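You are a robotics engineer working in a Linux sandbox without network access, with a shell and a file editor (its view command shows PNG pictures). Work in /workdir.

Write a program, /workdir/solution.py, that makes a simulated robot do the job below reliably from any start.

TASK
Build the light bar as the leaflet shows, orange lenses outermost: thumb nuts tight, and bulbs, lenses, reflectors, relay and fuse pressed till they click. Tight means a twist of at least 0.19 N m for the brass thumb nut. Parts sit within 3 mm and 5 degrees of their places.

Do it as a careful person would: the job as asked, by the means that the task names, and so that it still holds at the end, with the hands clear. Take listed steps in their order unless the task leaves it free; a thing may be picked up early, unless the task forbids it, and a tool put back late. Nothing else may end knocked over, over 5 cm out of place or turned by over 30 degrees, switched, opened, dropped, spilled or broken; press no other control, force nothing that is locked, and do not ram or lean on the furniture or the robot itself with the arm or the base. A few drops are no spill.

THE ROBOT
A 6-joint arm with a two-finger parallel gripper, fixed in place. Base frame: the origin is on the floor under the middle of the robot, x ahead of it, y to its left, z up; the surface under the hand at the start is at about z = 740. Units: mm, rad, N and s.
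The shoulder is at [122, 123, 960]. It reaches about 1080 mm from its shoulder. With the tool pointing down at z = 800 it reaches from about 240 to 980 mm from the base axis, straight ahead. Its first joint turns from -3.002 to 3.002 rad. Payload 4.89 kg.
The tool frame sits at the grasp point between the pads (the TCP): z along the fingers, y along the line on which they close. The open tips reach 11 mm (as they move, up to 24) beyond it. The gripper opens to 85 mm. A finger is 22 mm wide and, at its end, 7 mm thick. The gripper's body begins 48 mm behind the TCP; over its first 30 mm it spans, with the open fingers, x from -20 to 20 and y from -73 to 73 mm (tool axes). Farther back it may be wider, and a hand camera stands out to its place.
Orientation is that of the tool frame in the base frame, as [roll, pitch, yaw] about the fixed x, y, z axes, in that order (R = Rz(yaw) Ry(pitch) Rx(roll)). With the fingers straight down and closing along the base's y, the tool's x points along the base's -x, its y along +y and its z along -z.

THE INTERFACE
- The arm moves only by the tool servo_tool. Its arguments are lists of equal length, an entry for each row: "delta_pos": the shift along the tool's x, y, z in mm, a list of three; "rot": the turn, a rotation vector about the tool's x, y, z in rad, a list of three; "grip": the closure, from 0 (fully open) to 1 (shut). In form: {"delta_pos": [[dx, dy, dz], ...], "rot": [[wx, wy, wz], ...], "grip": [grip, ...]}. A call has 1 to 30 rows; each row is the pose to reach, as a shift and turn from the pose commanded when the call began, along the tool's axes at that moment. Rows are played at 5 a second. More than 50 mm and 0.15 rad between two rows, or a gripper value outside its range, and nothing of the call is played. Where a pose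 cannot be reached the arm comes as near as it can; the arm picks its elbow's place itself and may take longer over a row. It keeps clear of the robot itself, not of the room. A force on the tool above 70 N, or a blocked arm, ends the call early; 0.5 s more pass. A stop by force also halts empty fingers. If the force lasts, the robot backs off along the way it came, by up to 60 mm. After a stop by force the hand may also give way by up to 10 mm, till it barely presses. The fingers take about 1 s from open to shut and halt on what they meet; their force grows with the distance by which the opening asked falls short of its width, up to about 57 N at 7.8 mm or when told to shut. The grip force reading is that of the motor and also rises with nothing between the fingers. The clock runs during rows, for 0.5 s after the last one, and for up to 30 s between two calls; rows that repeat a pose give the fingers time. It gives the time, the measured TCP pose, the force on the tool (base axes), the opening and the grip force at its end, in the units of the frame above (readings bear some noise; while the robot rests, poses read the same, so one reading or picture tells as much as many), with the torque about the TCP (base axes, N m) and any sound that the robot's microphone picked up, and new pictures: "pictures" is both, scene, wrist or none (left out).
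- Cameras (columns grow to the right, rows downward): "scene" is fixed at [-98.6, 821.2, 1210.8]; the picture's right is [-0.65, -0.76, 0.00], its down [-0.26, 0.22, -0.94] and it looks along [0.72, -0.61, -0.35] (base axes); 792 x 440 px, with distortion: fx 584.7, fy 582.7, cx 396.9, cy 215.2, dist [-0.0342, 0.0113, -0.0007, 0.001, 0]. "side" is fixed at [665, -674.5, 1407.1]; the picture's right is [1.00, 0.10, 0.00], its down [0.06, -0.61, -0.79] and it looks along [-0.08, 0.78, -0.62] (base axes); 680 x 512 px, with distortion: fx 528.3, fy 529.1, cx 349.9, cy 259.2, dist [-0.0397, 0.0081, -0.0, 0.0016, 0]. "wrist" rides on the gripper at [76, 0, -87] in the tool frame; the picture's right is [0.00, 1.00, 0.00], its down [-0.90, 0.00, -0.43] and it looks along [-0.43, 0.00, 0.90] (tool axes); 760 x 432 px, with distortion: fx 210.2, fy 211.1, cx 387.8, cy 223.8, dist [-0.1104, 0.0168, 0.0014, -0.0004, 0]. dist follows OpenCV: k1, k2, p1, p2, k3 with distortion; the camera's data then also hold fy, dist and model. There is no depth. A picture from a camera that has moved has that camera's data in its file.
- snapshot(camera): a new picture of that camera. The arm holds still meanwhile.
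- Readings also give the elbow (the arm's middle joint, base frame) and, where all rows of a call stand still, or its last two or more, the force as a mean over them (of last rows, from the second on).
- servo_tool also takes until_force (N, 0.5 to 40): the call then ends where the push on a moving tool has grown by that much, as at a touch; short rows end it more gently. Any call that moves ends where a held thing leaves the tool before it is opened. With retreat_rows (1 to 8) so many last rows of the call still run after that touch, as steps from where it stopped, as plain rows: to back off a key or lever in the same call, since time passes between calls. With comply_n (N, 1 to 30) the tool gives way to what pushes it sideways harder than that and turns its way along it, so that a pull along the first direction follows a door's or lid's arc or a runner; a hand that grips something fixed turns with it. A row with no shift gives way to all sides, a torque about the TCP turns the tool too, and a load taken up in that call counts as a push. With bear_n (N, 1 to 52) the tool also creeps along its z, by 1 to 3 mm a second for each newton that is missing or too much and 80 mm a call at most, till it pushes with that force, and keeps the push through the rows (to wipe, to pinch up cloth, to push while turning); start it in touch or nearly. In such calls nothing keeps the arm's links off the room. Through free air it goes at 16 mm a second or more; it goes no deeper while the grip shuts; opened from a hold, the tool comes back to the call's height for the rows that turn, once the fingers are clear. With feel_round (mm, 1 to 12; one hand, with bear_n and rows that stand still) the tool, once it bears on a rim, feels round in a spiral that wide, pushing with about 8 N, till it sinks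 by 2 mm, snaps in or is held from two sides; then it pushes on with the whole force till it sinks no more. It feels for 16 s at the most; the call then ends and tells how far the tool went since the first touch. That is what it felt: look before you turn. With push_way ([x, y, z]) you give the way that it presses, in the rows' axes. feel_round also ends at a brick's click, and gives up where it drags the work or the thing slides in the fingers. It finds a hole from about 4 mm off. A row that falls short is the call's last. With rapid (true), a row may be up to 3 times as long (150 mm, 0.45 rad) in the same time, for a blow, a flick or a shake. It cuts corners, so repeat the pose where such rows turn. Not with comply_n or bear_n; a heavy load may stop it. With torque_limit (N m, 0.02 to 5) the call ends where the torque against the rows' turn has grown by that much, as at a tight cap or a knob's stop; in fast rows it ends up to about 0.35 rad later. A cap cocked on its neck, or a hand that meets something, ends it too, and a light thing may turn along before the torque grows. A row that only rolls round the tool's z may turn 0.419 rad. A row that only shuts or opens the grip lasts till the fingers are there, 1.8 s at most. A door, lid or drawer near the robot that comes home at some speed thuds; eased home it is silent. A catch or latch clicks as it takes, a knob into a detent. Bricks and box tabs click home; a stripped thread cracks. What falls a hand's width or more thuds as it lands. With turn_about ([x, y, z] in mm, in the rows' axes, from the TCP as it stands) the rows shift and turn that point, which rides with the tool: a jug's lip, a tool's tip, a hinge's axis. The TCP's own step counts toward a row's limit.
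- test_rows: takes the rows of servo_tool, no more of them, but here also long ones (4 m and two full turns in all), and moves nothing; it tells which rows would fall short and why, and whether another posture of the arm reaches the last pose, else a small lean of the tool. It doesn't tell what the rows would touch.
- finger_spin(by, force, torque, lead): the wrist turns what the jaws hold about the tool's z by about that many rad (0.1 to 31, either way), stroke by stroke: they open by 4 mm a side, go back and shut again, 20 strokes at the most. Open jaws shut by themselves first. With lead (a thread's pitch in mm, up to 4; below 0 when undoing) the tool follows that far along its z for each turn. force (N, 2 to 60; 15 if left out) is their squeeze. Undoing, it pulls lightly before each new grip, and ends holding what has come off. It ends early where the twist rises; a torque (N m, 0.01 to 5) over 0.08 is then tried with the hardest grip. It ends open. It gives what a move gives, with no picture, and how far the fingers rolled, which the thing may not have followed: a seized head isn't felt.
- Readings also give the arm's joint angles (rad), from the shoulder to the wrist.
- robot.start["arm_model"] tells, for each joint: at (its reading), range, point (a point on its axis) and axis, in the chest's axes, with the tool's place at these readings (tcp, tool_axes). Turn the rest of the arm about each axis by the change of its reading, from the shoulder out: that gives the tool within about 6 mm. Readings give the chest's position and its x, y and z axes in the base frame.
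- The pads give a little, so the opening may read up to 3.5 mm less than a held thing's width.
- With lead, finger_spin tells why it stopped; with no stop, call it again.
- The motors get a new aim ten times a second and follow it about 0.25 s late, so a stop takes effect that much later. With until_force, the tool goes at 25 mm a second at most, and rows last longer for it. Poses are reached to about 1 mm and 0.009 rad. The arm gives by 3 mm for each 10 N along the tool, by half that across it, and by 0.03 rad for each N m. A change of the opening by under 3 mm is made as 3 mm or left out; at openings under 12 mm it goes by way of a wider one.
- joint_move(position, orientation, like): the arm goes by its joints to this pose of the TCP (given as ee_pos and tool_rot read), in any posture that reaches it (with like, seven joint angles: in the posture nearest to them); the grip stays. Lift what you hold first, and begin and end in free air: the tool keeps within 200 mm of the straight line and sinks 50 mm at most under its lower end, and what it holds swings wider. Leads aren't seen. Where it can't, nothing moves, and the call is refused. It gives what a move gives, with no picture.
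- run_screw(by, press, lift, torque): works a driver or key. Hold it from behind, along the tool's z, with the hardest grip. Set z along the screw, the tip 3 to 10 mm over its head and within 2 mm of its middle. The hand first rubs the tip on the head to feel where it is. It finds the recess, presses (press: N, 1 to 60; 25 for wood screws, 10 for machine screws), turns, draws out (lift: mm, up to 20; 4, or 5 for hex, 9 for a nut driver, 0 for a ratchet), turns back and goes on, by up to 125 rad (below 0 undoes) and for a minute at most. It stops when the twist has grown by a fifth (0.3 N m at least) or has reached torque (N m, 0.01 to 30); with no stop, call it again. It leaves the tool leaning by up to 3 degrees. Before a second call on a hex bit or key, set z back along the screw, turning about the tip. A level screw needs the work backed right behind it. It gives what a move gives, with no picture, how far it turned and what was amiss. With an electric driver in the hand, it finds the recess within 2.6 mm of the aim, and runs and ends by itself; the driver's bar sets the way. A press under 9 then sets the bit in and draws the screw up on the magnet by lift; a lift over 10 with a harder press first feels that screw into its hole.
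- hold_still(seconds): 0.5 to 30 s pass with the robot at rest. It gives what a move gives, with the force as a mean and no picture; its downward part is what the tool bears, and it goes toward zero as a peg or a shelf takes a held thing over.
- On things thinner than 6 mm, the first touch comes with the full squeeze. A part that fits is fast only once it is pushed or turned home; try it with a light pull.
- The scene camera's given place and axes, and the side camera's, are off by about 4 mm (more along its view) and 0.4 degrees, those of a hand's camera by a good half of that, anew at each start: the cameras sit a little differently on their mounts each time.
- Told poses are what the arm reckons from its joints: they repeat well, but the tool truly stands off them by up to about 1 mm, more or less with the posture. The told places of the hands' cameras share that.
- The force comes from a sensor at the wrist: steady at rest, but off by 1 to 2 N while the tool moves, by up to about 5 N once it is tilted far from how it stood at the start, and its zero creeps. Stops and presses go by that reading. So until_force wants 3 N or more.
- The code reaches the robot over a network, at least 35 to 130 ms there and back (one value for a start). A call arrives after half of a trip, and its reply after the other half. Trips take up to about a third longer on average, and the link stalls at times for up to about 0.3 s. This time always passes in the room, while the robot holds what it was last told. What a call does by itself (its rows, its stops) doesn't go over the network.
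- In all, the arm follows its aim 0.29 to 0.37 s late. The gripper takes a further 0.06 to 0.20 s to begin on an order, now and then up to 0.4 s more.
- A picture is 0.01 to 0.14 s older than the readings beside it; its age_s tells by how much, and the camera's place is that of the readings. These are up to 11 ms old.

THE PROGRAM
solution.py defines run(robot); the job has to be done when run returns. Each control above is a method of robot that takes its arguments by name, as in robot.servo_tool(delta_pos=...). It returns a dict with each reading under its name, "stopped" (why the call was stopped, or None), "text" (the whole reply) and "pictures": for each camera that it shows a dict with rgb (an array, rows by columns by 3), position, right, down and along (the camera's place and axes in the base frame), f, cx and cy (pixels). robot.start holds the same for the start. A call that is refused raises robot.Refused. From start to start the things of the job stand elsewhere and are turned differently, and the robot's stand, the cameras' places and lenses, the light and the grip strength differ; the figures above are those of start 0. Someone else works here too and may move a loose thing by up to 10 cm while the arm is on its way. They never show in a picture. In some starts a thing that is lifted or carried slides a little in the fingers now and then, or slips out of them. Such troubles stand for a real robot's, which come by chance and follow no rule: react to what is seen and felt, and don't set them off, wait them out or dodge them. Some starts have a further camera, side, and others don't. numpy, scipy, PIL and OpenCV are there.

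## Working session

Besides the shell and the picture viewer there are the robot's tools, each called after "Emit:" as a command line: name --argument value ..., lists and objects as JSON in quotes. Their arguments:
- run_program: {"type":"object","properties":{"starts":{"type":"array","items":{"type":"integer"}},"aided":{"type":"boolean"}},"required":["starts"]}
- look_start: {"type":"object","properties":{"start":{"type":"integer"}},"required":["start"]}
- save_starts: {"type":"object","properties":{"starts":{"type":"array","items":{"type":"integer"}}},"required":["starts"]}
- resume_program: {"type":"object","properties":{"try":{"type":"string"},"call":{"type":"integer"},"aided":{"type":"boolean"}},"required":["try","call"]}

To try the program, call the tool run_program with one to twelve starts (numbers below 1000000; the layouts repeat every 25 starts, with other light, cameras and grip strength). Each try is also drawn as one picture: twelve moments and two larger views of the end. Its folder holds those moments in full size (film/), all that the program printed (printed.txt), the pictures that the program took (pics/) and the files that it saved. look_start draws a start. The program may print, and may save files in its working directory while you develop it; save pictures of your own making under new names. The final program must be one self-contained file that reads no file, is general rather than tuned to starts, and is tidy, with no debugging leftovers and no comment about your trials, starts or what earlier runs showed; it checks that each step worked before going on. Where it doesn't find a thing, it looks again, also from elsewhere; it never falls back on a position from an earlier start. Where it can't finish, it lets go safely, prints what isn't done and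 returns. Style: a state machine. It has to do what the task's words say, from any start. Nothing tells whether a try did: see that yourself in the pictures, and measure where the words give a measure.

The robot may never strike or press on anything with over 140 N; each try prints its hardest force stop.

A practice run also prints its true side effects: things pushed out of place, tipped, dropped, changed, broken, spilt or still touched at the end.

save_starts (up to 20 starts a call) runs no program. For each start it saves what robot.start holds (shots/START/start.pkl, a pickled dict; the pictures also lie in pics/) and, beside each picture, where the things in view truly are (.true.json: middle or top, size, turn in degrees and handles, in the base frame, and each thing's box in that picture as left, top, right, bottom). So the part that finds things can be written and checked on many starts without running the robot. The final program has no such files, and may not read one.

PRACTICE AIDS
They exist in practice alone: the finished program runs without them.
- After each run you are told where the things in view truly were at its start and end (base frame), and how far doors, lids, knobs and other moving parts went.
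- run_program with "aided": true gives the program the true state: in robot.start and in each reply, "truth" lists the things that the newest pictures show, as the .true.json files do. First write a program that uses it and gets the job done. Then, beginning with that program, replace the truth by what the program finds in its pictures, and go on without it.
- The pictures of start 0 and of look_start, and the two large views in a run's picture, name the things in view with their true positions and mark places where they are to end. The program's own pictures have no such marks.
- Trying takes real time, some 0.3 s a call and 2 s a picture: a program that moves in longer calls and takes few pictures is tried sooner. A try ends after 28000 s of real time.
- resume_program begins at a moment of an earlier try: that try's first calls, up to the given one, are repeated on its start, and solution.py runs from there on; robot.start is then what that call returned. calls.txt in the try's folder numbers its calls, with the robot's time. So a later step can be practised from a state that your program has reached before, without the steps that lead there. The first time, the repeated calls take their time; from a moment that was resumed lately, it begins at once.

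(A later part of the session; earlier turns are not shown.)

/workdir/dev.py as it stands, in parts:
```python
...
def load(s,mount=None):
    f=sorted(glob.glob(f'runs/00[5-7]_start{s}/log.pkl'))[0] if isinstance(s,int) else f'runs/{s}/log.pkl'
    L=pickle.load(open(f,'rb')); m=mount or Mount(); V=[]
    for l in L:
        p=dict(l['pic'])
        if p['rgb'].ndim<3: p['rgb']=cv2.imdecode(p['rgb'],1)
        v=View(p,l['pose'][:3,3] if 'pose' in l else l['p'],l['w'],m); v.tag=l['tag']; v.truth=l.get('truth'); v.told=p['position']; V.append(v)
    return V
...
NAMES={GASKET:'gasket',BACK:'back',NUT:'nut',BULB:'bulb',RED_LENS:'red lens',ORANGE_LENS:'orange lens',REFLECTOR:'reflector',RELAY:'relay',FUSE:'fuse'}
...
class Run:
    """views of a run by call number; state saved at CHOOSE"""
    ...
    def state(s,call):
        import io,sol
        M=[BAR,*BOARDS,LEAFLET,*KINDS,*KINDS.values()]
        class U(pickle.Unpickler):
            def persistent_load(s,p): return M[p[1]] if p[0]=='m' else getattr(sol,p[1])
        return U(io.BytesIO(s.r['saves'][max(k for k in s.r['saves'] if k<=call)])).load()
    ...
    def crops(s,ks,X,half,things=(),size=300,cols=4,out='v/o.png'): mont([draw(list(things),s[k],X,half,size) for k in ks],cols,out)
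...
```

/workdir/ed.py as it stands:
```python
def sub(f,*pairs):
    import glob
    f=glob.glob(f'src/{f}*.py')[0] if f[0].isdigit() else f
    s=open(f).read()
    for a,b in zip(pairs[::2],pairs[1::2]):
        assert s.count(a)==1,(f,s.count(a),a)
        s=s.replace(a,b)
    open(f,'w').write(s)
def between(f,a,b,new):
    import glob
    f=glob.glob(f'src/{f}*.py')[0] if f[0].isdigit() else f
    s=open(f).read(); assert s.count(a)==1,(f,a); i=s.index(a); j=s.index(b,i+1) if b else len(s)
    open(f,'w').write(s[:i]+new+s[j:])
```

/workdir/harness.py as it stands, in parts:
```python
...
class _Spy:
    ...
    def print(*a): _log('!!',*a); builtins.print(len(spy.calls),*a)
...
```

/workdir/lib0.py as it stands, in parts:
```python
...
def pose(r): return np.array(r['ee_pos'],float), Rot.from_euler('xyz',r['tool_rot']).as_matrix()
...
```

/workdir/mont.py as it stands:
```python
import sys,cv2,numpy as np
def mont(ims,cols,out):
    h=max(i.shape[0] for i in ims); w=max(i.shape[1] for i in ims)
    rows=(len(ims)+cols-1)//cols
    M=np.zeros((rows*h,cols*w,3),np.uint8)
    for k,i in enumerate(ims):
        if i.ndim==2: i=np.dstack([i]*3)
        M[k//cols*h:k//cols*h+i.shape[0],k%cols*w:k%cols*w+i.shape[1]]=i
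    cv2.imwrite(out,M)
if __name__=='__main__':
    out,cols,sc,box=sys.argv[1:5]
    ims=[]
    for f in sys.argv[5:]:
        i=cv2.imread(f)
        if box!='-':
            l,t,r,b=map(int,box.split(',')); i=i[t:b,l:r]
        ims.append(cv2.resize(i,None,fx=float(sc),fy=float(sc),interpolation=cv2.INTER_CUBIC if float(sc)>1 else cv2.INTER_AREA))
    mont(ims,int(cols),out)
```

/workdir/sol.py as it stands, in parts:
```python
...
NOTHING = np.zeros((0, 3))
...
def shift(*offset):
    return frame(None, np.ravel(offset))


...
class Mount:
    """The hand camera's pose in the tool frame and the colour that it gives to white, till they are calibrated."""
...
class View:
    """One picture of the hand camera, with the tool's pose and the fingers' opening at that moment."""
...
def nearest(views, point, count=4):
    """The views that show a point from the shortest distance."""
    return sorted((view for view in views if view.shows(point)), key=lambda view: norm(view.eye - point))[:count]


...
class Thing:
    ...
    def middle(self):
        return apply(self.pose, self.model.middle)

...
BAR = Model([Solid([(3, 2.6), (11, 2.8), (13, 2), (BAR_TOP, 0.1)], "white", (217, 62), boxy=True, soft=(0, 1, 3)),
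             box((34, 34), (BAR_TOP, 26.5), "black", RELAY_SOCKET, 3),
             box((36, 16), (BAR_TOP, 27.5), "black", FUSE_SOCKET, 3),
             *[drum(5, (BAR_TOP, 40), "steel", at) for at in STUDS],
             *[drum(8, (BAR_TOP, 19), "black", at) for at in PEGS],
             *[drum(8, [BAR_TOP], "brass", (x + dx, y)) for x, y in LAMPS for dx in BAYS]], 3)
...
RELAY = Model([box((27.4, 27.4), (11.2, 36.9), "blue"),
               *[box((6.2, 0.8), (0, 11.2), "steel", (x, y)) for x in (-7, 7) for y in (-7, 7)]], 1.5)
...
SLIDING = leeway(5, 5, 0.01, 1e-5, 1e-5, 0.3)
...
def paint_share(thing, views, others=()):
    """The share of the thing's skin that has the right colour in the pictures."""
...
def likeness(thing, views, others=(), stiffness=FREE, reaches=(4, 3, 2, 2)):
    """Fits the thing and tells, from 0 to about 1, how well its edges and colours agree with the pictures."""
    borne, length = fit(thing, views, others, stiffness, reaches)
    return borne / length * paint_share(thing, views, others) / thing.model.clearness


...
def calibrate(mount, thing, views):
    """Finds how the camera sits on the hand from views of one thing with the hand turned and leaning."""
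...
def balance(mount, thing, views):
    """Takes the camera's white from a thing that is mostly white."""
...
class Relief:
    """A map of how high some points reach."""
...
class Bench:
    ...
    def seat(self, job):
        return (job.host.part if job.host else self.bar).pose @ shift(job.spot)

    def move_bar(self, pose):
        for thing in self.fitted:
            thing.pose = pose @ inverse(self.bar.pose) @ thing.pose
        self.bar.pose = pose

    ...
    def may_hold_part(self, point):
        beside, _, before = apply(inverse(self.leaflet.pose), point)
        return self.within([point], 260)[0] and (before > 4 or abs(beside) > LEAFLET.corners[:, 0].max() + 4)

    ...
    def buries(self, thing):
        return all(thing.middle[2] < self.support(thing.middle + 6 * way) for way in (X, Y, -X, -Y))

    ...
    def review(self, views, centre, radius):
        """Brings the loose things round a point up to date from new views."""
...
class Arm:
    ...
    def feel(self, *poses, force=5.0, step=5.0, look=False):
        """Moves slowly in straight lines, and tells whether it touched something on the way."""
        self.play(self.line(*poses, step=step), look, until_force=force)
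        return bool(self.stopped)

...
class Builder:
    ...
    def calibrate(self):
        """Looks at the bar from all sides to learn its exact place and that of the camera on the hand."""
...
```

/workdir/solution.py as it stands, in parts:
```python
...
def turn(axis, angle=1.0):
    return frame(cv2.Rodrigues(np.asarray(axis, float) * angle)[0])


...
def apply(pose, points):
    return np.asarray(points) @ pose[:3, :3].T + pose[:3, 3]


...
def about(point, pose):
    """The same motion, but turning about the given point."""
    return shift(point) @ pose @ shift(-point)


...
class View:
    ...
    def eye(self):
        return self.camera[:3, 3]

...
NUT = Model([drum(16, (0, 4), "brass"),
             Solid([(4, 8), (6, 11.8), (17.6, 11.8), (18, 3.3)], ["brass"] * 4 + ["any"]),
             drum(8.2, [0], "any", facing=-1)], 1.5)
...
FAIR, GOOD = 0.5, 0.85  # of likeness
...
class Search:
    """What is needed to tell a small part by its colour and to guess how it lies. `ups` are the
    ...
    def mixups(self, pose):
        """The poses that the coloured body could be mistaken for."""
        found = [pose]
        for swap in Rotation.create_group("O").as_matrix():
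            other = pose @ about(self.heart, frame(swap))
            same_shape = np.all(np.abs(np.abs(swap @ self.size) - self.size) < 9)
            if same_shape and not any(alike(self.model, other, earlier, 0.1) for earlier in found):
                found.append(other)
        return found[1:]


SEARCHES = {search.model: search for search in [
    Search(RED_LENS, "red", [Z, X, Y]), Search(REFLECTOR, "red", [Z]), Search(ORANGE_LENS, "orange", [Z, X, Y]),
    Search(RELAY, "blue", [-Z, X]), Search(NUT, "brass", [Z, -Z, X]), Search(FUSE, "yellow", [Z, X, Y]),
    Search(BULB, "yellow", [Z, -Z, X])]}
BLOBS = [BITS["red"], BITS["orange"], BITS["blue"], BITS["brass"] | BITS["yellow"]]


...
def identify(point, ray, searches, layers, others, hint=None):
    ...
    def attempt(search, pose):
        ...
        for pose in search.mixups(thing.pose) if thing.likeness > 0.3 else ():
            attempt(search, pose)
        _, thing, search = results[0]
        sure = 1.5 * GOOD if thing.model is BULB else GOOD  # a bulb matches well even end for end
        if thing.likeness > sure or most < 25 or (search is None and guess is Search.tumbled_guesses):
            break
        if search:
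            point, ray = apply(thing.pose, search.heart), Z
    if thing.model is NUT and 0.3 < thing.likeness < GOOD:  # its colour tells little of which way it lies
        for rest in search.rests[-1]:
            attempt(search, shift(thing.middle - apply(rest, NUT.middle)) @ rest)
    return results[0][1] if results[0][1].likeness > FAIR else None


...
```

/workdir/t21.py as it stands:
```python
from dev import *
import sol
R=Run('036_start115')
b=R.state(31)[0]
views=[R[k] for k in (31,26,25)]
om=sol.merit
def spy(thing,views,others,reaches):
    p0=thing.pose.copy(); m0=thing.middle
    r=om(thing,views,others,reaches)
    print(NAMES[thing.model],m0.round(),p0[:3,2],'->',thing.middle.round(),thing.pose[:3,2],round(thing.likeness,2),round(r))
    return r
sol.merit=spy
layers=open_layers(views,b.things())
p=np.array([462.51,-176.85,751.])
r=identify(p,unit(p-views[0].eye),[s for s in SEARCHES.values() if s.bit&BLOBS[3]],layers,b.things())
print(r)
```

View /workdir/v/o.png

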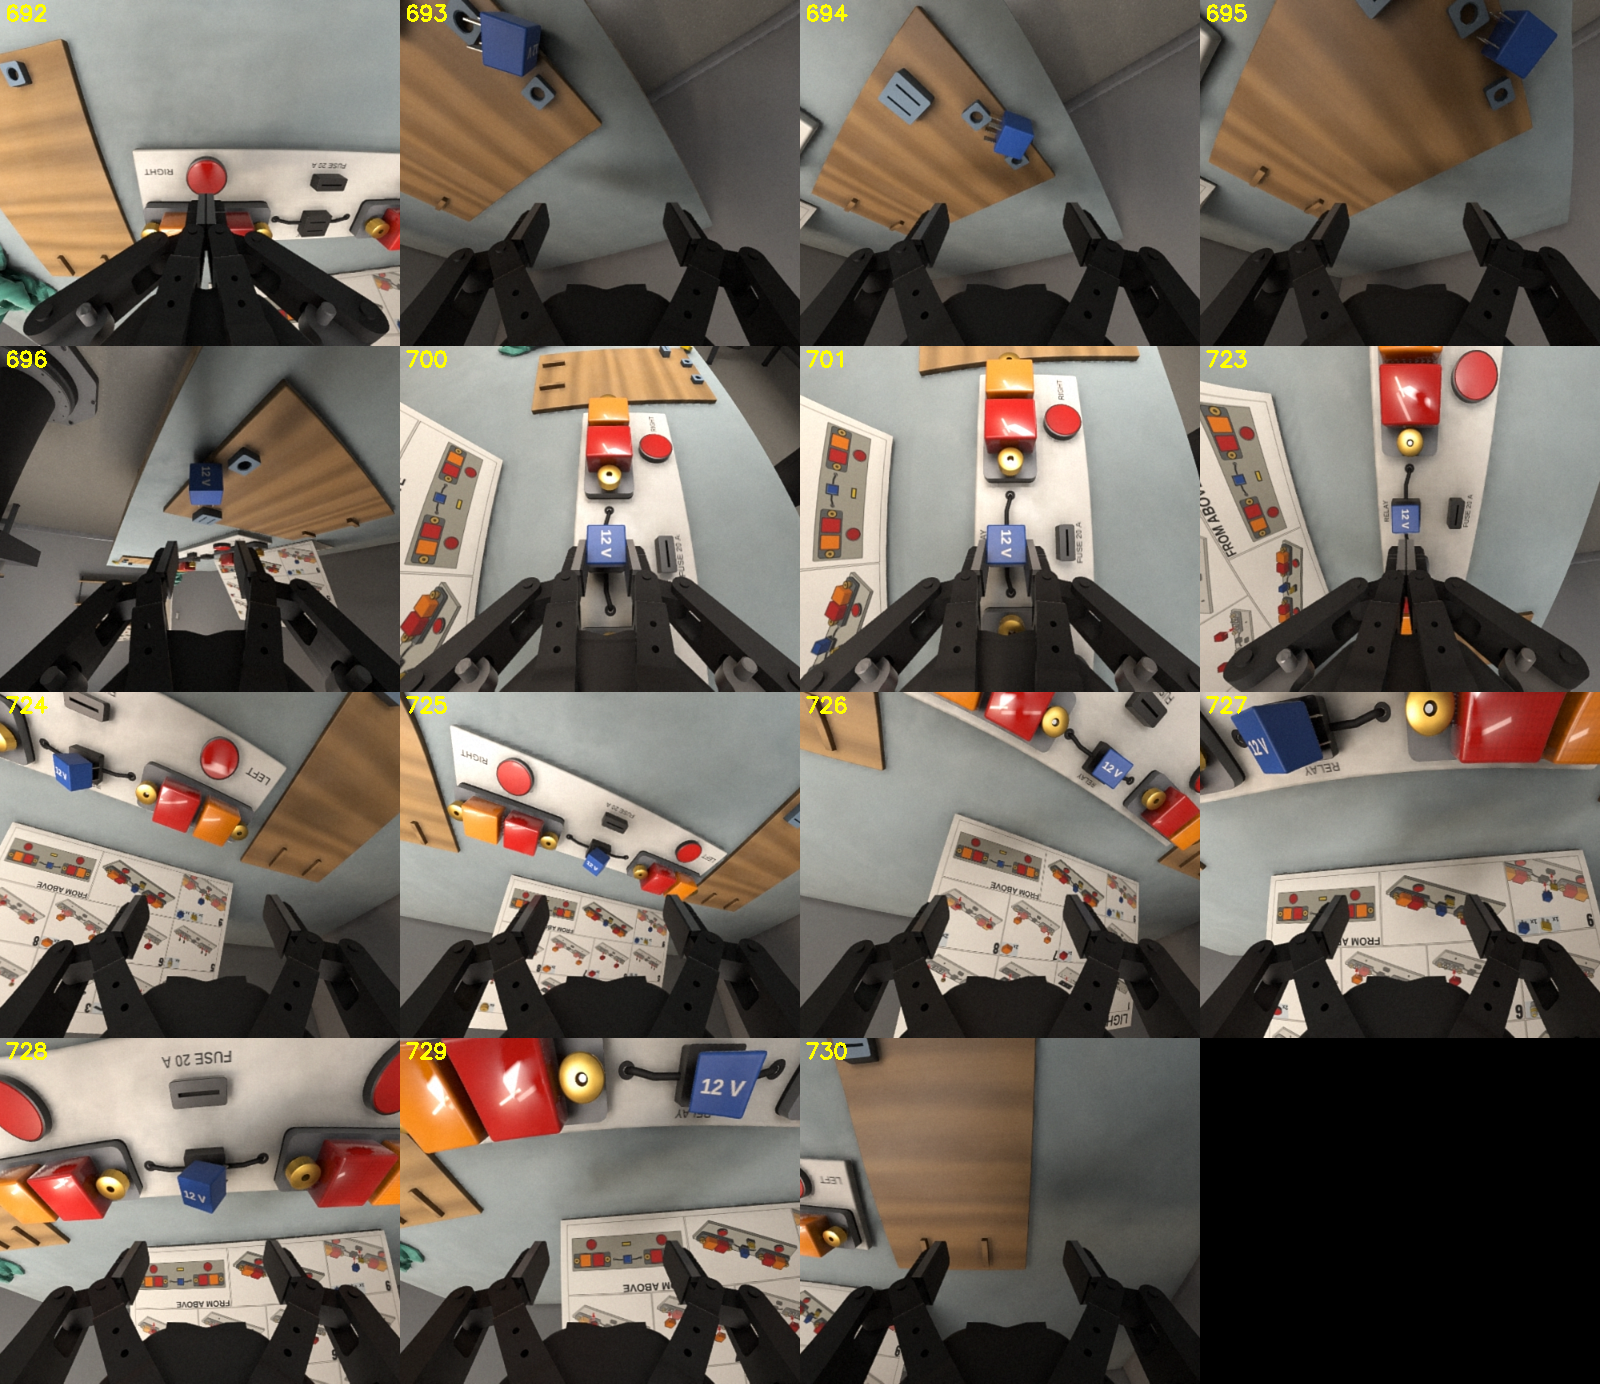

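```bash
cd /workdir && cat >> dev.py <<'E'
class Plain(Run):
    """views of a run without harness, by picture number"""
    def __init__(s,name):
        s.dir='runs/'+name; s.mount=Mount(); s.files={int(f.split('/')[-1].split('_')[0]):f for f in glob.glob(s.dir+'/pics/*_wrist.png')}; s.open={}
    def __getitem__(s,k):
        p=json.load(open(s.files[k][:-3]+'json')); p['rgb']=cv2.imread(s.files[k])[...,::-1]
        v=View(p,np.zeros(3),s.open.get(k,85.2),s.mount); v.tool[:3,3]=p['position']-v.tool[:3,:3]@Mount.STATED[:3,3]; return v
E
ls runs | grep -E "start(24|49|74|99)$"; cat > t30.py <<'E'
from dev import *
import sol
R=Plain('038_start149'); O=Run(sorted(glob.glob('runs/*_start74'))[0].split('/')[1])
for k in sorted(O.r['saves']):
    b,jobs=O.state(k)[:2]
    if jobs[17].done: break
b.felt=[]; b.cloth=Relief(NOTHING,15); K=sorted(R.files)[1:]
bar=Thing(BAR,O.state(min(O.r['saves']))[0].bar.pose); V=[R[k] for k in K[4:11]]; calibrate(R.mount,bar,[R[k] for k in K[:4]]); calibrate(R.mount,bar,V); balance(R.mount,bar,V)
b.move_bar(bar.pose); print(likeness(bar,[R[k] for k in (724,725,726)],b.fitted,SLIDING,(8,6,4,3,2)),bar.middle); b.move_bar(bar.pose)
part=next(t for t in b.loose if t.model is RELAY); part.pose=shift(5*Z)@b.seat(jobs[18])
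pickle.dump(R.mount,open('v/m149.pkl','wb'))
if __name__=='__main__':
  om=sol.merit
  def spy(thing,views,others,reaches):
    p0=thing.pose.copy(); m0=thing.middle
    r=om(thing,views,others,reaches)
    if thing.model is RELAY and thing.likeness>.25: print(NAMES[thing.model],m0.round(),p0[:3,2],'->',thing.middle.round(),thing.pose[:3,2],round(thing.likeness,2),round(r),'share',round(paint_share(thing,views,others),2))
    return r
  sol.merit=spy
  views=[R[k] for k in (727,728,729)]
  print('near',len(nearest(views,part.middle)),RELAY.clearness)
  R.crops([727,728,729,724],part.middle,40,[part],380)
  b.review(views,part.middle,40); print([(NAMES[t.model],t.middle,t.likeness) for t in b.loose],b.may_hold_part(part.middle),b.buries(part))
E
OMP_NUM_THREADS=1 python t30.py
```

```text
007_start24
031_start74
1.1271689227755466 [683.21 220.25 762.44]
near 3 0.5
relay [713. 217. 780.] [-0. -0.  1.] -> [713. 218. 781.] [-0.01 -0.03  1.  ] 0.47 154 share 0.82
relay [713. 218. 792.] [ 0.01  0.03 -1.  ] -> [713. 218. 792.] [ 0.01  0.02 -1.  ] 0.26 85 share 0.79
relay [713. 212. 786.] [0.1  1.   0.03] -> [713. 213. 787.] [ 0.1   0.99 -0.01] 0.35 166 share 0.76
relay [719. 217. 786.] [-1.    0.1  -0.01] -> [718. 218. 786.] [-0.99  0.1   0.02] 0.32 112 share 0.83
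relay [714. 224. 786.] [-0.1  -1.   -0.03] -> [714. 224. 787.] [-0.1  -0.99  0.01] 0.39 198 share 0.81
relay [708. 219. 786.] [ 1.   -0.1   0.01] -> [708. 219. 786.] [ 1.   -0.09 -0.01] 0.27 77 share 0.79
relay [719. 217. 786.] [-1.    0.1  -0.01] -> [718. 218. 786.] [-0.99  0.1   0.02] 0.34 127 share 0.83
relay [714. 224. 786.] [-0.1  -1.   -0.03] -> [714. 224. 787.] [-0.1  -0.99  0.01] 0.42 217 share 0.83
relay [713. 218. 781.] [-0.01 -0.03  1.  ] -> [713. 218. 781.] [-0.01 -0.    1.  ] 0.54 215 share 0.83
relay [713. 212. 786.] [0.1  1.   0.03] -> [713. 212. 787.] [ 0.1   0.99 -0.05] 0.31 108 share 0.82
relay [708. 219. 786.] [ 1.   -0.1   0.01] -> [708. 219. 786.] [ 1.   -0.09 -0.02] 0.27 80 share 0.77
relay [713. 218. 792.] [ 0.01  0.03 -1.  ] -> [713. 218. 792.] [ 0.02  0.   -1.  ] 0.29 136 share 0.74
relay [720. 214. 784.] [-0.98  0.09  0.18] -> [720. 215. 784.] [-0.98  0.04  0.18] 0.36 127 share 0.85
relay [713. 213. 787.] [ 0.1   0.99 -0.01] -> [713. 212. 787.] [ 0.1   0.99 -0.09] 0.34 147 share 0.79
relay [713. 218. 781.] [-0.    0.01  1.  ] -> [713. 218. 781.] [-0.01  0.01  1.  ] 0.54 212 share 0.83
relay [719. 218. 787.] [-1.    0.1  -0.01] -> [719. 218. 786.] [-1.    0.1   0.03] 0.32 111 share 0.82
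relay [713. 218. 792.] [ 0.   -0.01 -1.  ] -> [713. 218. 792.] [ 0.02 -0.   -1.  ] 0.28 119 share 0.74
relay [708. 219. 787.] [ 1.   -0.1   0.01] -> [708. 219. 786.] [ 1.   -0.09 -0.02] 0.27 80 share 0.76
relay [719. 218. 787.] [-1.    0.1  -0.01] -> [719. 218. 786.] [-1.    0.09  0.03] 0.3 97 share 0.8
relay [713. 218. 792.] [ 0.   -0.01 -1.  ] -> [713. 218. 792.] [ 0.01 -0.   -1.  ] 0.27 92 share 0.8
relay [714. 224. 787.] [-0.1  -0.99  0.01] -> [714. 224. 787.] [-0.1  -0.99  0.05] 0.38 194 share 0.8
relay [713. 218. 781.] [-0.    0.01  1.  ] -> [713. 218. 781.] [-0.01  0.01  1.  ] 0.53 209 share 0.81
relay [708. 219. 787.] [ 1.   -0.1   0.01] -> [708. 219. 786.] [ 1.   -0.09 -0.03] 0.28 81 share 0.79
relay [713. 213. 787.] [ 0.1   0.99 -0.01] -> [713. 213. 787.] [ 0.1   0.99 -0.05] 0.35 177 share 0.73
relay [725. 218. 768.] [-1.    0.08  0.  ] -> [724. 218. 768.] [-0.99  0.11  0.04] 0.28 56 share 0.8
relay [713. 213. 787.] [ 0.1   0.99 -0.01] -> [713. 212. 787.] [ 0.1   0.99 -0.09] 0.34 147 share 0.79
relay [713. 218. 781.] [-0.    0.01  1.  ] -> [713. 218. 781.] [-0.01  0.01  1.  ] 0.54 212 share 0.83
relay [719. 218. 787.] [-1.    0.1  -0.01] -> [719. 218. 786.] [-1.    0.1   0.03] 0.32 111 share 0.82
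relay [713. 218. 792.] [ 0.   -0.01 -1.  ] -> [713. 218. 792.] [ 0.02 -0.   -1.  ] 0.28 119 share 0.74
relay [708. 219. 787.] [ 1.   -0.1   0.01] -> [708. 219. 786.] [ 1.   -0.09 -0.02] 0.27 80 share 0.76
relay [719. 218. 787.] [-1.    0.1  -0.01] -> [719. 218. 786.] [-1.    0.09  0.03] 0.3 97 share 0.8
relay [713. 218. 792.] [ 0.   -0.01 -1.  ] -> [713. 218. 792.] [ 0.01 -0.   -1.  ] 0.27 92 share 0.8
relay [714. 224. 787.] [-0.1  -0.99  0.01] -> [714. 224. 787.] [-0.1  -0.99  0.05] 0.38 194 share 0.8
relay [713. 218. 781.] [-0.    0.01  1.  ] -> [713. 218. 781.] [-0.01  0.01  1.  ] 0.53 209 share 0.81
relay [708. 219. 787.] [ 1.   -0.1   0.01] -> [708. 219. 786.] [ 1.   -0.09 -0.03] 0.28 81 share 0.79
relay [713. 213. 787.] [ 0.1   0.99 -0.01] -> [713. 213. 787.] [ 0.1   0.99 -0.05] 0.35 177 share 0.73
[('fuse', array([ 472.29, -244.03,  749.74]), np.float64(1.1160156997188655))] True False
```

View /workdir/v/o.png

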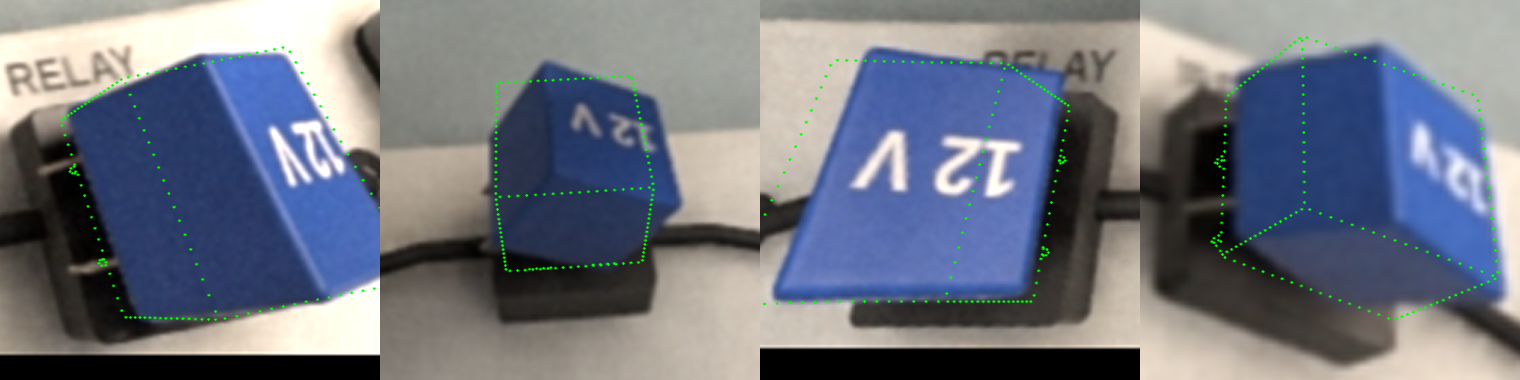

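```bash
cd /workdir && for r in $(ls runs | grep -E '^03[56]_'); do echo -n "$r "; python sm.py $r | grep -E "^.{0,12}relay" | cut -c1-150 | tr '\n' '|'; echo; done; awk '/^INSPECT relay/,/^INSPECT fuse/' runs/035_start114/log.txt | cut -c1-190 | sed 's/servo//; s/until_force/uf/' | tail -32
```

```text
035_start100 relay @528 r2309 [546,458,763] z0.0 L0.88 F3.4 (-44,45) +16 h1.2 h1.2 snap|stops s |
035_start101 relay @562 r2367 [650,459,764] z0.0 L1.05 F3.3 (-44,45) +16 h1.4 h1.4 snap|stops s |
035_start104 relay @610 r2864 [660,471,763] z-0.0 L0.88 F3.8 (-37,52) +16 h1.3 h1.3 snap|stops s |
035_start105 relay @587 r2584 [305,867,754] z0.0 L0.75 F3.2 (44,-45) +16 h0.8 h0.7 snap |
035_start107 relay @556 r2645 [585,447,769] z1.0 L0.93 F1.6 (0,0) +16 h1.0 h1.2 snap |
035_start108 relay @571 r2461 [209,726,762] z-0.0 L1.16 F3.3 (-45,44) +16 h1.3/1.2/3° h1.4 snap |
035_start109 relay @520 r2329 [650,441,758] z-1.0 L0.95 A3.3 (-44,44) +16 h1.2 |relay @532 r2351 [675,365,754] z0.0 L1.14 F3.1 (-44,45) +16 h1.3 h1.3 snap|stops s |
035_start110 relay @559 r2456 [626,607,767] z1.0 L0.96 F1.7 (0,0) +16 h1.1/1.1/1° h1.2 snap |
035_start112 relay @598 r2830 [540,470,762] z0.0 L0.80 F3.3 (-44,45) +16 h1.4/6.7/7° h1.3 snap |
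035_start114 relay @595 r2419 [640,435,753] z0.0 L1.00 F3.3 (44,-44) +16 h1.1 h1.0 snap|stops s |
035_start121 relay @565 r2465 [492,546,763] z-0.0 L0.93 F3.3 (-45,44) +16 h1.1 h1.2 snap |
035_start122 relay @553 r2362 [479,520,762] z-0.0 L1.04 F3.7 (52,-37) +16 h1.0/0.8/3° h1.0 snap |
036_start102 relay @556 r2660 [455,512,753] z-0.0 L1.00 F3.2 (45,-44) +16 h0.9 h0.8 snap |
036_start103 relay @555 r2617 [580,450,758] z-0.0 L0.97 F4.7 (-52,44) +16 h1.2 h1.2 snap |
036_start106 relay @575 r2737 [493,656,762] z0.0 L1.07 A1.8 (0,0) +16 h1.0 |relay @588 r2765 [645,15,762] z0.0 L0.90 F3.2 (-44,45) +16 h1.2 h1.2 snap |
036_start111 relay @522 r2638 [536,543,762] z0.0 L1.04 F3.3 (-44,45) +16 h1.3 h1.3 snap |
036_start113 relay @502 r2501 [807,694,754] z-0.0 L1.00 A3.7 (44,44) +16 h1.3 |relay @514 r2526 [575,291,754] z-0.0 L1.11 F3.1 (-45,45) +16 h1.3 h1.3 snap |
036_start115 relay @603 r3932 [497,568,763] z-0.0 L0.94 F3.4 (-45,44) +16 h1.5/3.5/2° h1.5 snap |
036_start116 relay @570 r2618 [549,645,762] z0.0 L0.88 A1.8 (0,0) +16 h1.1 |relay @582 r2641 [573,274,754] z0.0 L1.09 F3.1 (-44,45) +16 h1.2 h1.3 snap |
036_start117 relay @496 r2389 [591,466,762] z-0.0 L1.02 F3.6 (-45,44) +16 h1.4 h1.4 snap |
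036_start118 relay @523 r2663 [503,553,762] z-0.0 L0.76 F3.4 (-45,44) +16 h1.2 h1.3 snap |
036_start119 relay @561 r2663 [481,475,762] z-0.1 L0.79 F3.6 (-40,52) +16 h1.1 h1.2 snap |
036_start120 relay @566 r2779 [166,584,763] z-0.0 L1.04 F3.3 (-45,45) +16 h1.3 h1.3 snap |
036_start123 relay @508 r2358 [553,587,762] z-0.0 L0.95 F3.2 (-45,44) +16 h1.2 h1.3 snap |
   like bar 0.96 d[ 0.14  0.29 -0.01] r[0.   0.   0.13]
   #604 t1354 1P {'uf': 5.0} [797.6, 225.8, 808.6] F[1.4, -1.2, -0.1] Mz0.15 w27.9 g48.5  
   held 0.96 d[-0.03 -0.01  0.1 ] r[-0.03 -0.06  0.01] at[817.2  226.96 788.45]
   like bar 0.90 d[0.29 0.15 0.02] r[ 0.    0.   -0.07]
   #605 t1355 1  [798.6, 225.0, 806.2] F[1.4, -0.8, 0.7] Mz0.09 w27.9 g48.7  
INSERT relay @605 real2453
   height 13.1
   #606 t1357 8 {'uf': 4} [797.5, 225.0, 803.5] F[-0.2, -1.2, 0.2] Mz0.12 w27.9 g48.4 stopped in row 4: the force on the tool changed by as much a 
   #607 t1358 6 {'bear_n': 3} [797.2, 225.1, 803.2] F[-0.3, -0.7, 2.9] Mz0.07 w27.9 g48.7  
   #608 t1360 6 {'bear_n': 10} [797.3, 224.9, 802.0] F[-2.0, -0.3, 9.1] Mz0.1 w27.9 g49.1  
   #609 t1362 6 {'bear_n': 25} [796.8, 224.7, 798.0] F[-6.8, -2.5, 24.1] Mz0.08 w27.9 g48.6  
   height 5.3
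   height 5.3
   seat [817.27 226.14 754.56]
PUSH relay @609 real2488
   #610 t1363 1  [797.2, 224.7, 798.3] F[-3.9, -1.8, 9.5] Mz0.05 w27.9 g49.1  
   #611 t1364 1  [797.3, 224.8, 798.6] F[-2.9, -1.8, 5.0] Mz0.06 w27.9 g49.2  
   #612 t1365 1  [797.4, 224.8, 798.6] F[-3.0, -1.8, 2.8] Mz0.06 w27.9 g48.8  
   #613 t1366 1  [797.3, 224.8, 798.6] F[0.9, -0.5, 0.1] Mz0.05 w36.7 g0.1  
   #614 t1367 2  [797.9, 224.9, 834.8] F[1.1, -0.5, -0.1] Mz0.03 w36.7 g0.0  
   #615 t1369 6  [818.2, 226.3, 835.4] F[0.2, -0.3, -0.4] Mz0.0 w0.0 g39.4  
   #616 t1370 1  [818.1, 226.4, 834.9] F[0.0, -0.1, -0.1] Mz-0.01 w0.0 g38.7  
   #617 t1371 3 {'uf': 5.0} [818.1, 226.1, 821.4] F[-0.4, 0.0, 0.0] Mz0.01 w0.0 g39.5  
   #618 t1373 9 {'uf': 5.0} [818.1, 226.1, 821.3] F[0.3, -0.3, 0.3] Mz0.01 w0.0 g39.7 stopped in row 5: the force on the tool changed by as much a 
   #619 t1375 8 {'bear_n': 12} [818.2, 226.1, 821.2] F[-2.7, -0.5, 12.0] Mz0.0 w0.0 g38.5  
   #620 t1377 8 {'bear_n': 30} [818.5, 226.5, 820.6] F[-6.2, -0.6, 30.4] Mz-0.02 w0.0 g39.4  
   #621 t1378 8 {'bear_n': 52} [820.8, 226.3, 816.2] F[-1.0, -0.1, 3.6] Mz0.0 w0.0 g38.3 stopped in row 4: the force on the tool passed its limit at  heard: snap|stops so far: 1, the ha
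   #622 t1379 1  [820.8, 226.3, 816.2] F[0.2, -0.1, 0.4] Mz0.0 w0.0 g39.7  stops so far: 1, the hardest at 142 N
CHECK relay @622 real2552
   #623 t1381 3P  [820.6, 226.4, 851.0] F[0.1, 0.4, 0.0] Mz-0.01 w0.0 g39.7  stops so far: 1, the hardest at 142 N
   like relay 1.17 d[ 0.05 -0.45  0.02] r[ 0.31 -0.    0.42]
INSPECT fuse @623 real2556
```

```bash
cd /workdir && cat mk.py | head -20; python - <<'E'
from ed import *
sub('50','''    if thing.model is NUT and 0.3 < thing.likeness < GOOD:  # its colour tells little of which way it lies
        for rest in search.rests[-1]:
            attempt(search, shift(thing.middle - apply(rest, NUT.middle)) @ rest)
''','''    for vary in (Search.tilts, Search.mixups) if 0.25 < thing.likeness < GOOD else ():
        _, thing, search = results[0]
        for pose in vary(search, thing.pose):
            attempt(search, pose)
''','''        return found[1:]
''','''        return found[1:]

    def tilts(self, pose):
        """The poses that colour alone hardly tells from this one: tilted or, for a nut, lying any way round."""
        found = [pose @ about(self.heart, turn(axis, angle)) for axis in np.eye(3) for angle in (-0.5, -0.25, 0.25, 0.5)]
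        if self.model is NUT:
            found += [shift(apply(pose - rest, NUT.middle)) @ rest for rest in self.rests[-1]]
        return found
''')
E
python mk.py; cp v/sol_038.py solution.py; OMP_NUM_THREADS=1 python t30.py | tail -22; OMP_NUM_THREADS=1 python t21.py | tail -1
```

```text
# mk.py [only=0,2,..] [resume=RUN:CALL]  -> solution.py with dev harness
import glob,sys,os,pickle,base64
os.system('./build.sh'); a=dict(x.split('=') for x in sys.argv[1:]); res=None
if 'resume' in a:
    r,c=a['resume'].split(':'); res=base64.b64encode(pickle.load(open(glob.glob(f'runs/{r}*/rec.pkl')[0],'rb'))['saves'][int(c)])
only=[int(i) for i in a['only'].split(',')] if 'only' in a else None
open('solution.py','w').write(open('sol.py').read()+open('harness.py').read()+f'_ONLY={only}\n_RESUME={res}\n'+(open(a['extra']).read() if 'extra' in a else ''))
os.system('python lint.py')
unknown attrs set()
unused [] [] long lines 1
relay [719. 218. 787.] [-1.    0.1  -0.01] -> [719. 218. 786.] [-1.    0.09  0.03] 0.3 97 share 0.8
relay [713. 218. 792.] [ 0.   -0.01 -1.  ] -> [713. 218. 792.] [ 0.01 -0.   -1.  ] 0.27 92 share 0.8
relay [714. 224. 787.] [-0.1  -0.99  0.01] -> [714. 224. 787.] [-0.1  -0.99  0.05] 0.38 194 share 0.8
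relay [713. 218. 781.] [-0.    0.01  1.  ] -> [713. 218. 781.] [-0.01  0.01  1.  ] 0.53 209 share 0.81
relay [708. 219. 787.] [ 1.   -0.1   0.01] -> [708. 219. 786.] [ 1.   -0.09 -0.03] 0.28 81 share 0.79
relay [713. 213. 787.] [ 0.1   0.99 -0.01] -> [713. 213. 787.] [ 0.1   0.99 -0.05] 0.35 177 share 0.73
relay [714. 223. 784.] [-0.09 -0.87  0.49] -> [714. 224. 783.] [-0.08 -0.87  0.49] 0.39 170 share 0.73
relay [714. 224. 785.] [-0.1  -0.96  0.26] -> [714. 224. 787.] [-0.1  -0.98  0.2 ] 0.38 187 share 0.78
relay [714. 224. 788.] [-0.1  -0.97 -0.24] -> [714. 223. 788.] [-0.1  -0.97 -0.24] 0.36 171 share 0.83
relay [714. 223. 789.] [-0.09 -0.88 -0.47] -> [714. 221. 789.] [-0.09 -0.88 -0.47] 0.52 332 share 0.87
relay [713. 211. 783.] [0.09 0.88 0.47] -> [713. 211. 783.] [0.09 0.88 0.47] 0.68 366 share 0.86
relay [713. 219. 781.] [-0.05 -0.47  0.88] -> [713. 218. 781.] [-0.05 -0.49  0.87] 1.01 513 share 0.9
relay [719. 216. 786.] [-0.99  0.11  0.  ] -> [719. 215. 785.] [-1.    0.09 -0.01] 0.58 312 share 0.89
relay [713. 214. 791.] [ 0.05  0.47 -0.88] -> [713. 213. 791.] [ 0.05  0.49 -0.87] 0.57 419 share 0.85
relay [708. 217. 786.] [ 0.99 -0.11 -0.  ] -> [708. 216. 785.] [ 0.99 -0.1   0.02] 0.57 351 share 0.82
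relay [719. 216. 786.] [-0.99  0.11  0.  ] -> [719. 215. 785.] [-1.    0.09 -0.01] 0.59 317 share 0.88
relay [713. 214. 791.] [ 0.05  0.47 -0.88] -> [713. 213. 791.] [ 0.05  0.49 -0.87] 0.57 402 share 0.88
relay [714. 221. 789.] [-0.09 -0.88 -0.47] -> [714. 221. 788.] [-0.09 -0.88 -0.47] 0.47 303 share 0.81
relay [713. 219. 781.] [-0.05 -0.47  0.88] -> [713. 218. 781.] [-0.05 -0.49  0.87] 1.12 584 share 0.9
relay [708. 217. 786.] [ 0.99 -0.11 -0.  ] -> [708. 216. 785.] [ 1.   -0.1   0.02] 0.56 330 share 0.82
relay [713. 211. 783.] [0.09 0.88 0.47] -> [713. 211. 783.] [0.09 0.88 0.47] 0.7 381 share 0.87
[('relay', array([713.37, 218.11, 781.21]), np.float64(1.119428761640959)), ('fuse', array([ 472.29, -244.03,  749.74]), np.float64(1.1160156997188655))] True False
       [   0.  ,    0.  ,    0.  ,    1.  ]]), likeness=np.float64(0.8094338951903914))
```

```bash
cd /workdir && cmp solution.py v/sol_038.py; wc -l sol.py solution.py; diff sol.py solution.py; ls; ls runs 2>/dev/null | tail -20
```

```text
  2239 sol.py
  2231 solution.py
  4470 total
830,836d829
<     def tilts(self, pose):
<         """The poses that colour alone hardly tells from this one: tilted or, for a nut, lying any way round."""
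<         found = [pose @ about(self.heart, turn(axis, angle)) for axis in np.eye(3) for angle in (-0.5, -0.25, 0.25, 0.5)]
<         if self.model is NUT:
<             found += [shift(apply(pose - rest, NUT.middle)) @ rest for rest in self.rests[-1]]
<         return found
< 
882,885c875,877
<     for vary in (Search.tilts, Search.mixups) if 0.25 < thing.likeness < GOOD else ():
<         _, thing, search = results[0]
<         for pose in vary(search, thing.pose):
<             attempt(search, pose)
---
>     if thing.model is NUT and 0.3 < thing.likeness < GOOD:  # its colour tells little of which way it lies
>         for rest in search.rests[-1]:
>             attempt(search, shift(thing.middle - apply(rest, NUT.middle)) @ rest)
a1.py
a2.py
a3.py
a4.py
a5.py
a6.py
a7.py
a8.py
a9.py
ba.pkl
build.sh
close1.pkl
close2.pkl
collect.py
cols.pkl
dev.py
dev0.py
e3.py
e4.py
e5.py
e6.py
e7.py
ed.py
exp_head.py
extra.py
harness.py
lg.sh
lib0.py
lint.py
mk.py
mont.py
mounts.pkl
mounts_ba.pkl
p1.py
pics
replay.py
runs
shots
sm.py
sol.py
solution.py
src
start0
t1.py
t10.py
t11.py
t12.py
t13.py
t2.py
t20.py
t21.py
t22.py
t23.py
t24.py
t25.py
t26.py
t27.py
t28.py
t29.py
t3.py
t30.py
t4.py
t5.py
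t6.py
t7.py
t8.py
t9.py
v
037_start129
037_start130
037_start132
037_start133
037_start134
037_start139
037_start140
037_start148
038_start149
038_start150
038_start151
038_start153
038_start154
038_start155
038_start157
038_start158
038_start159
038_start164
038_start165
038_start173
```

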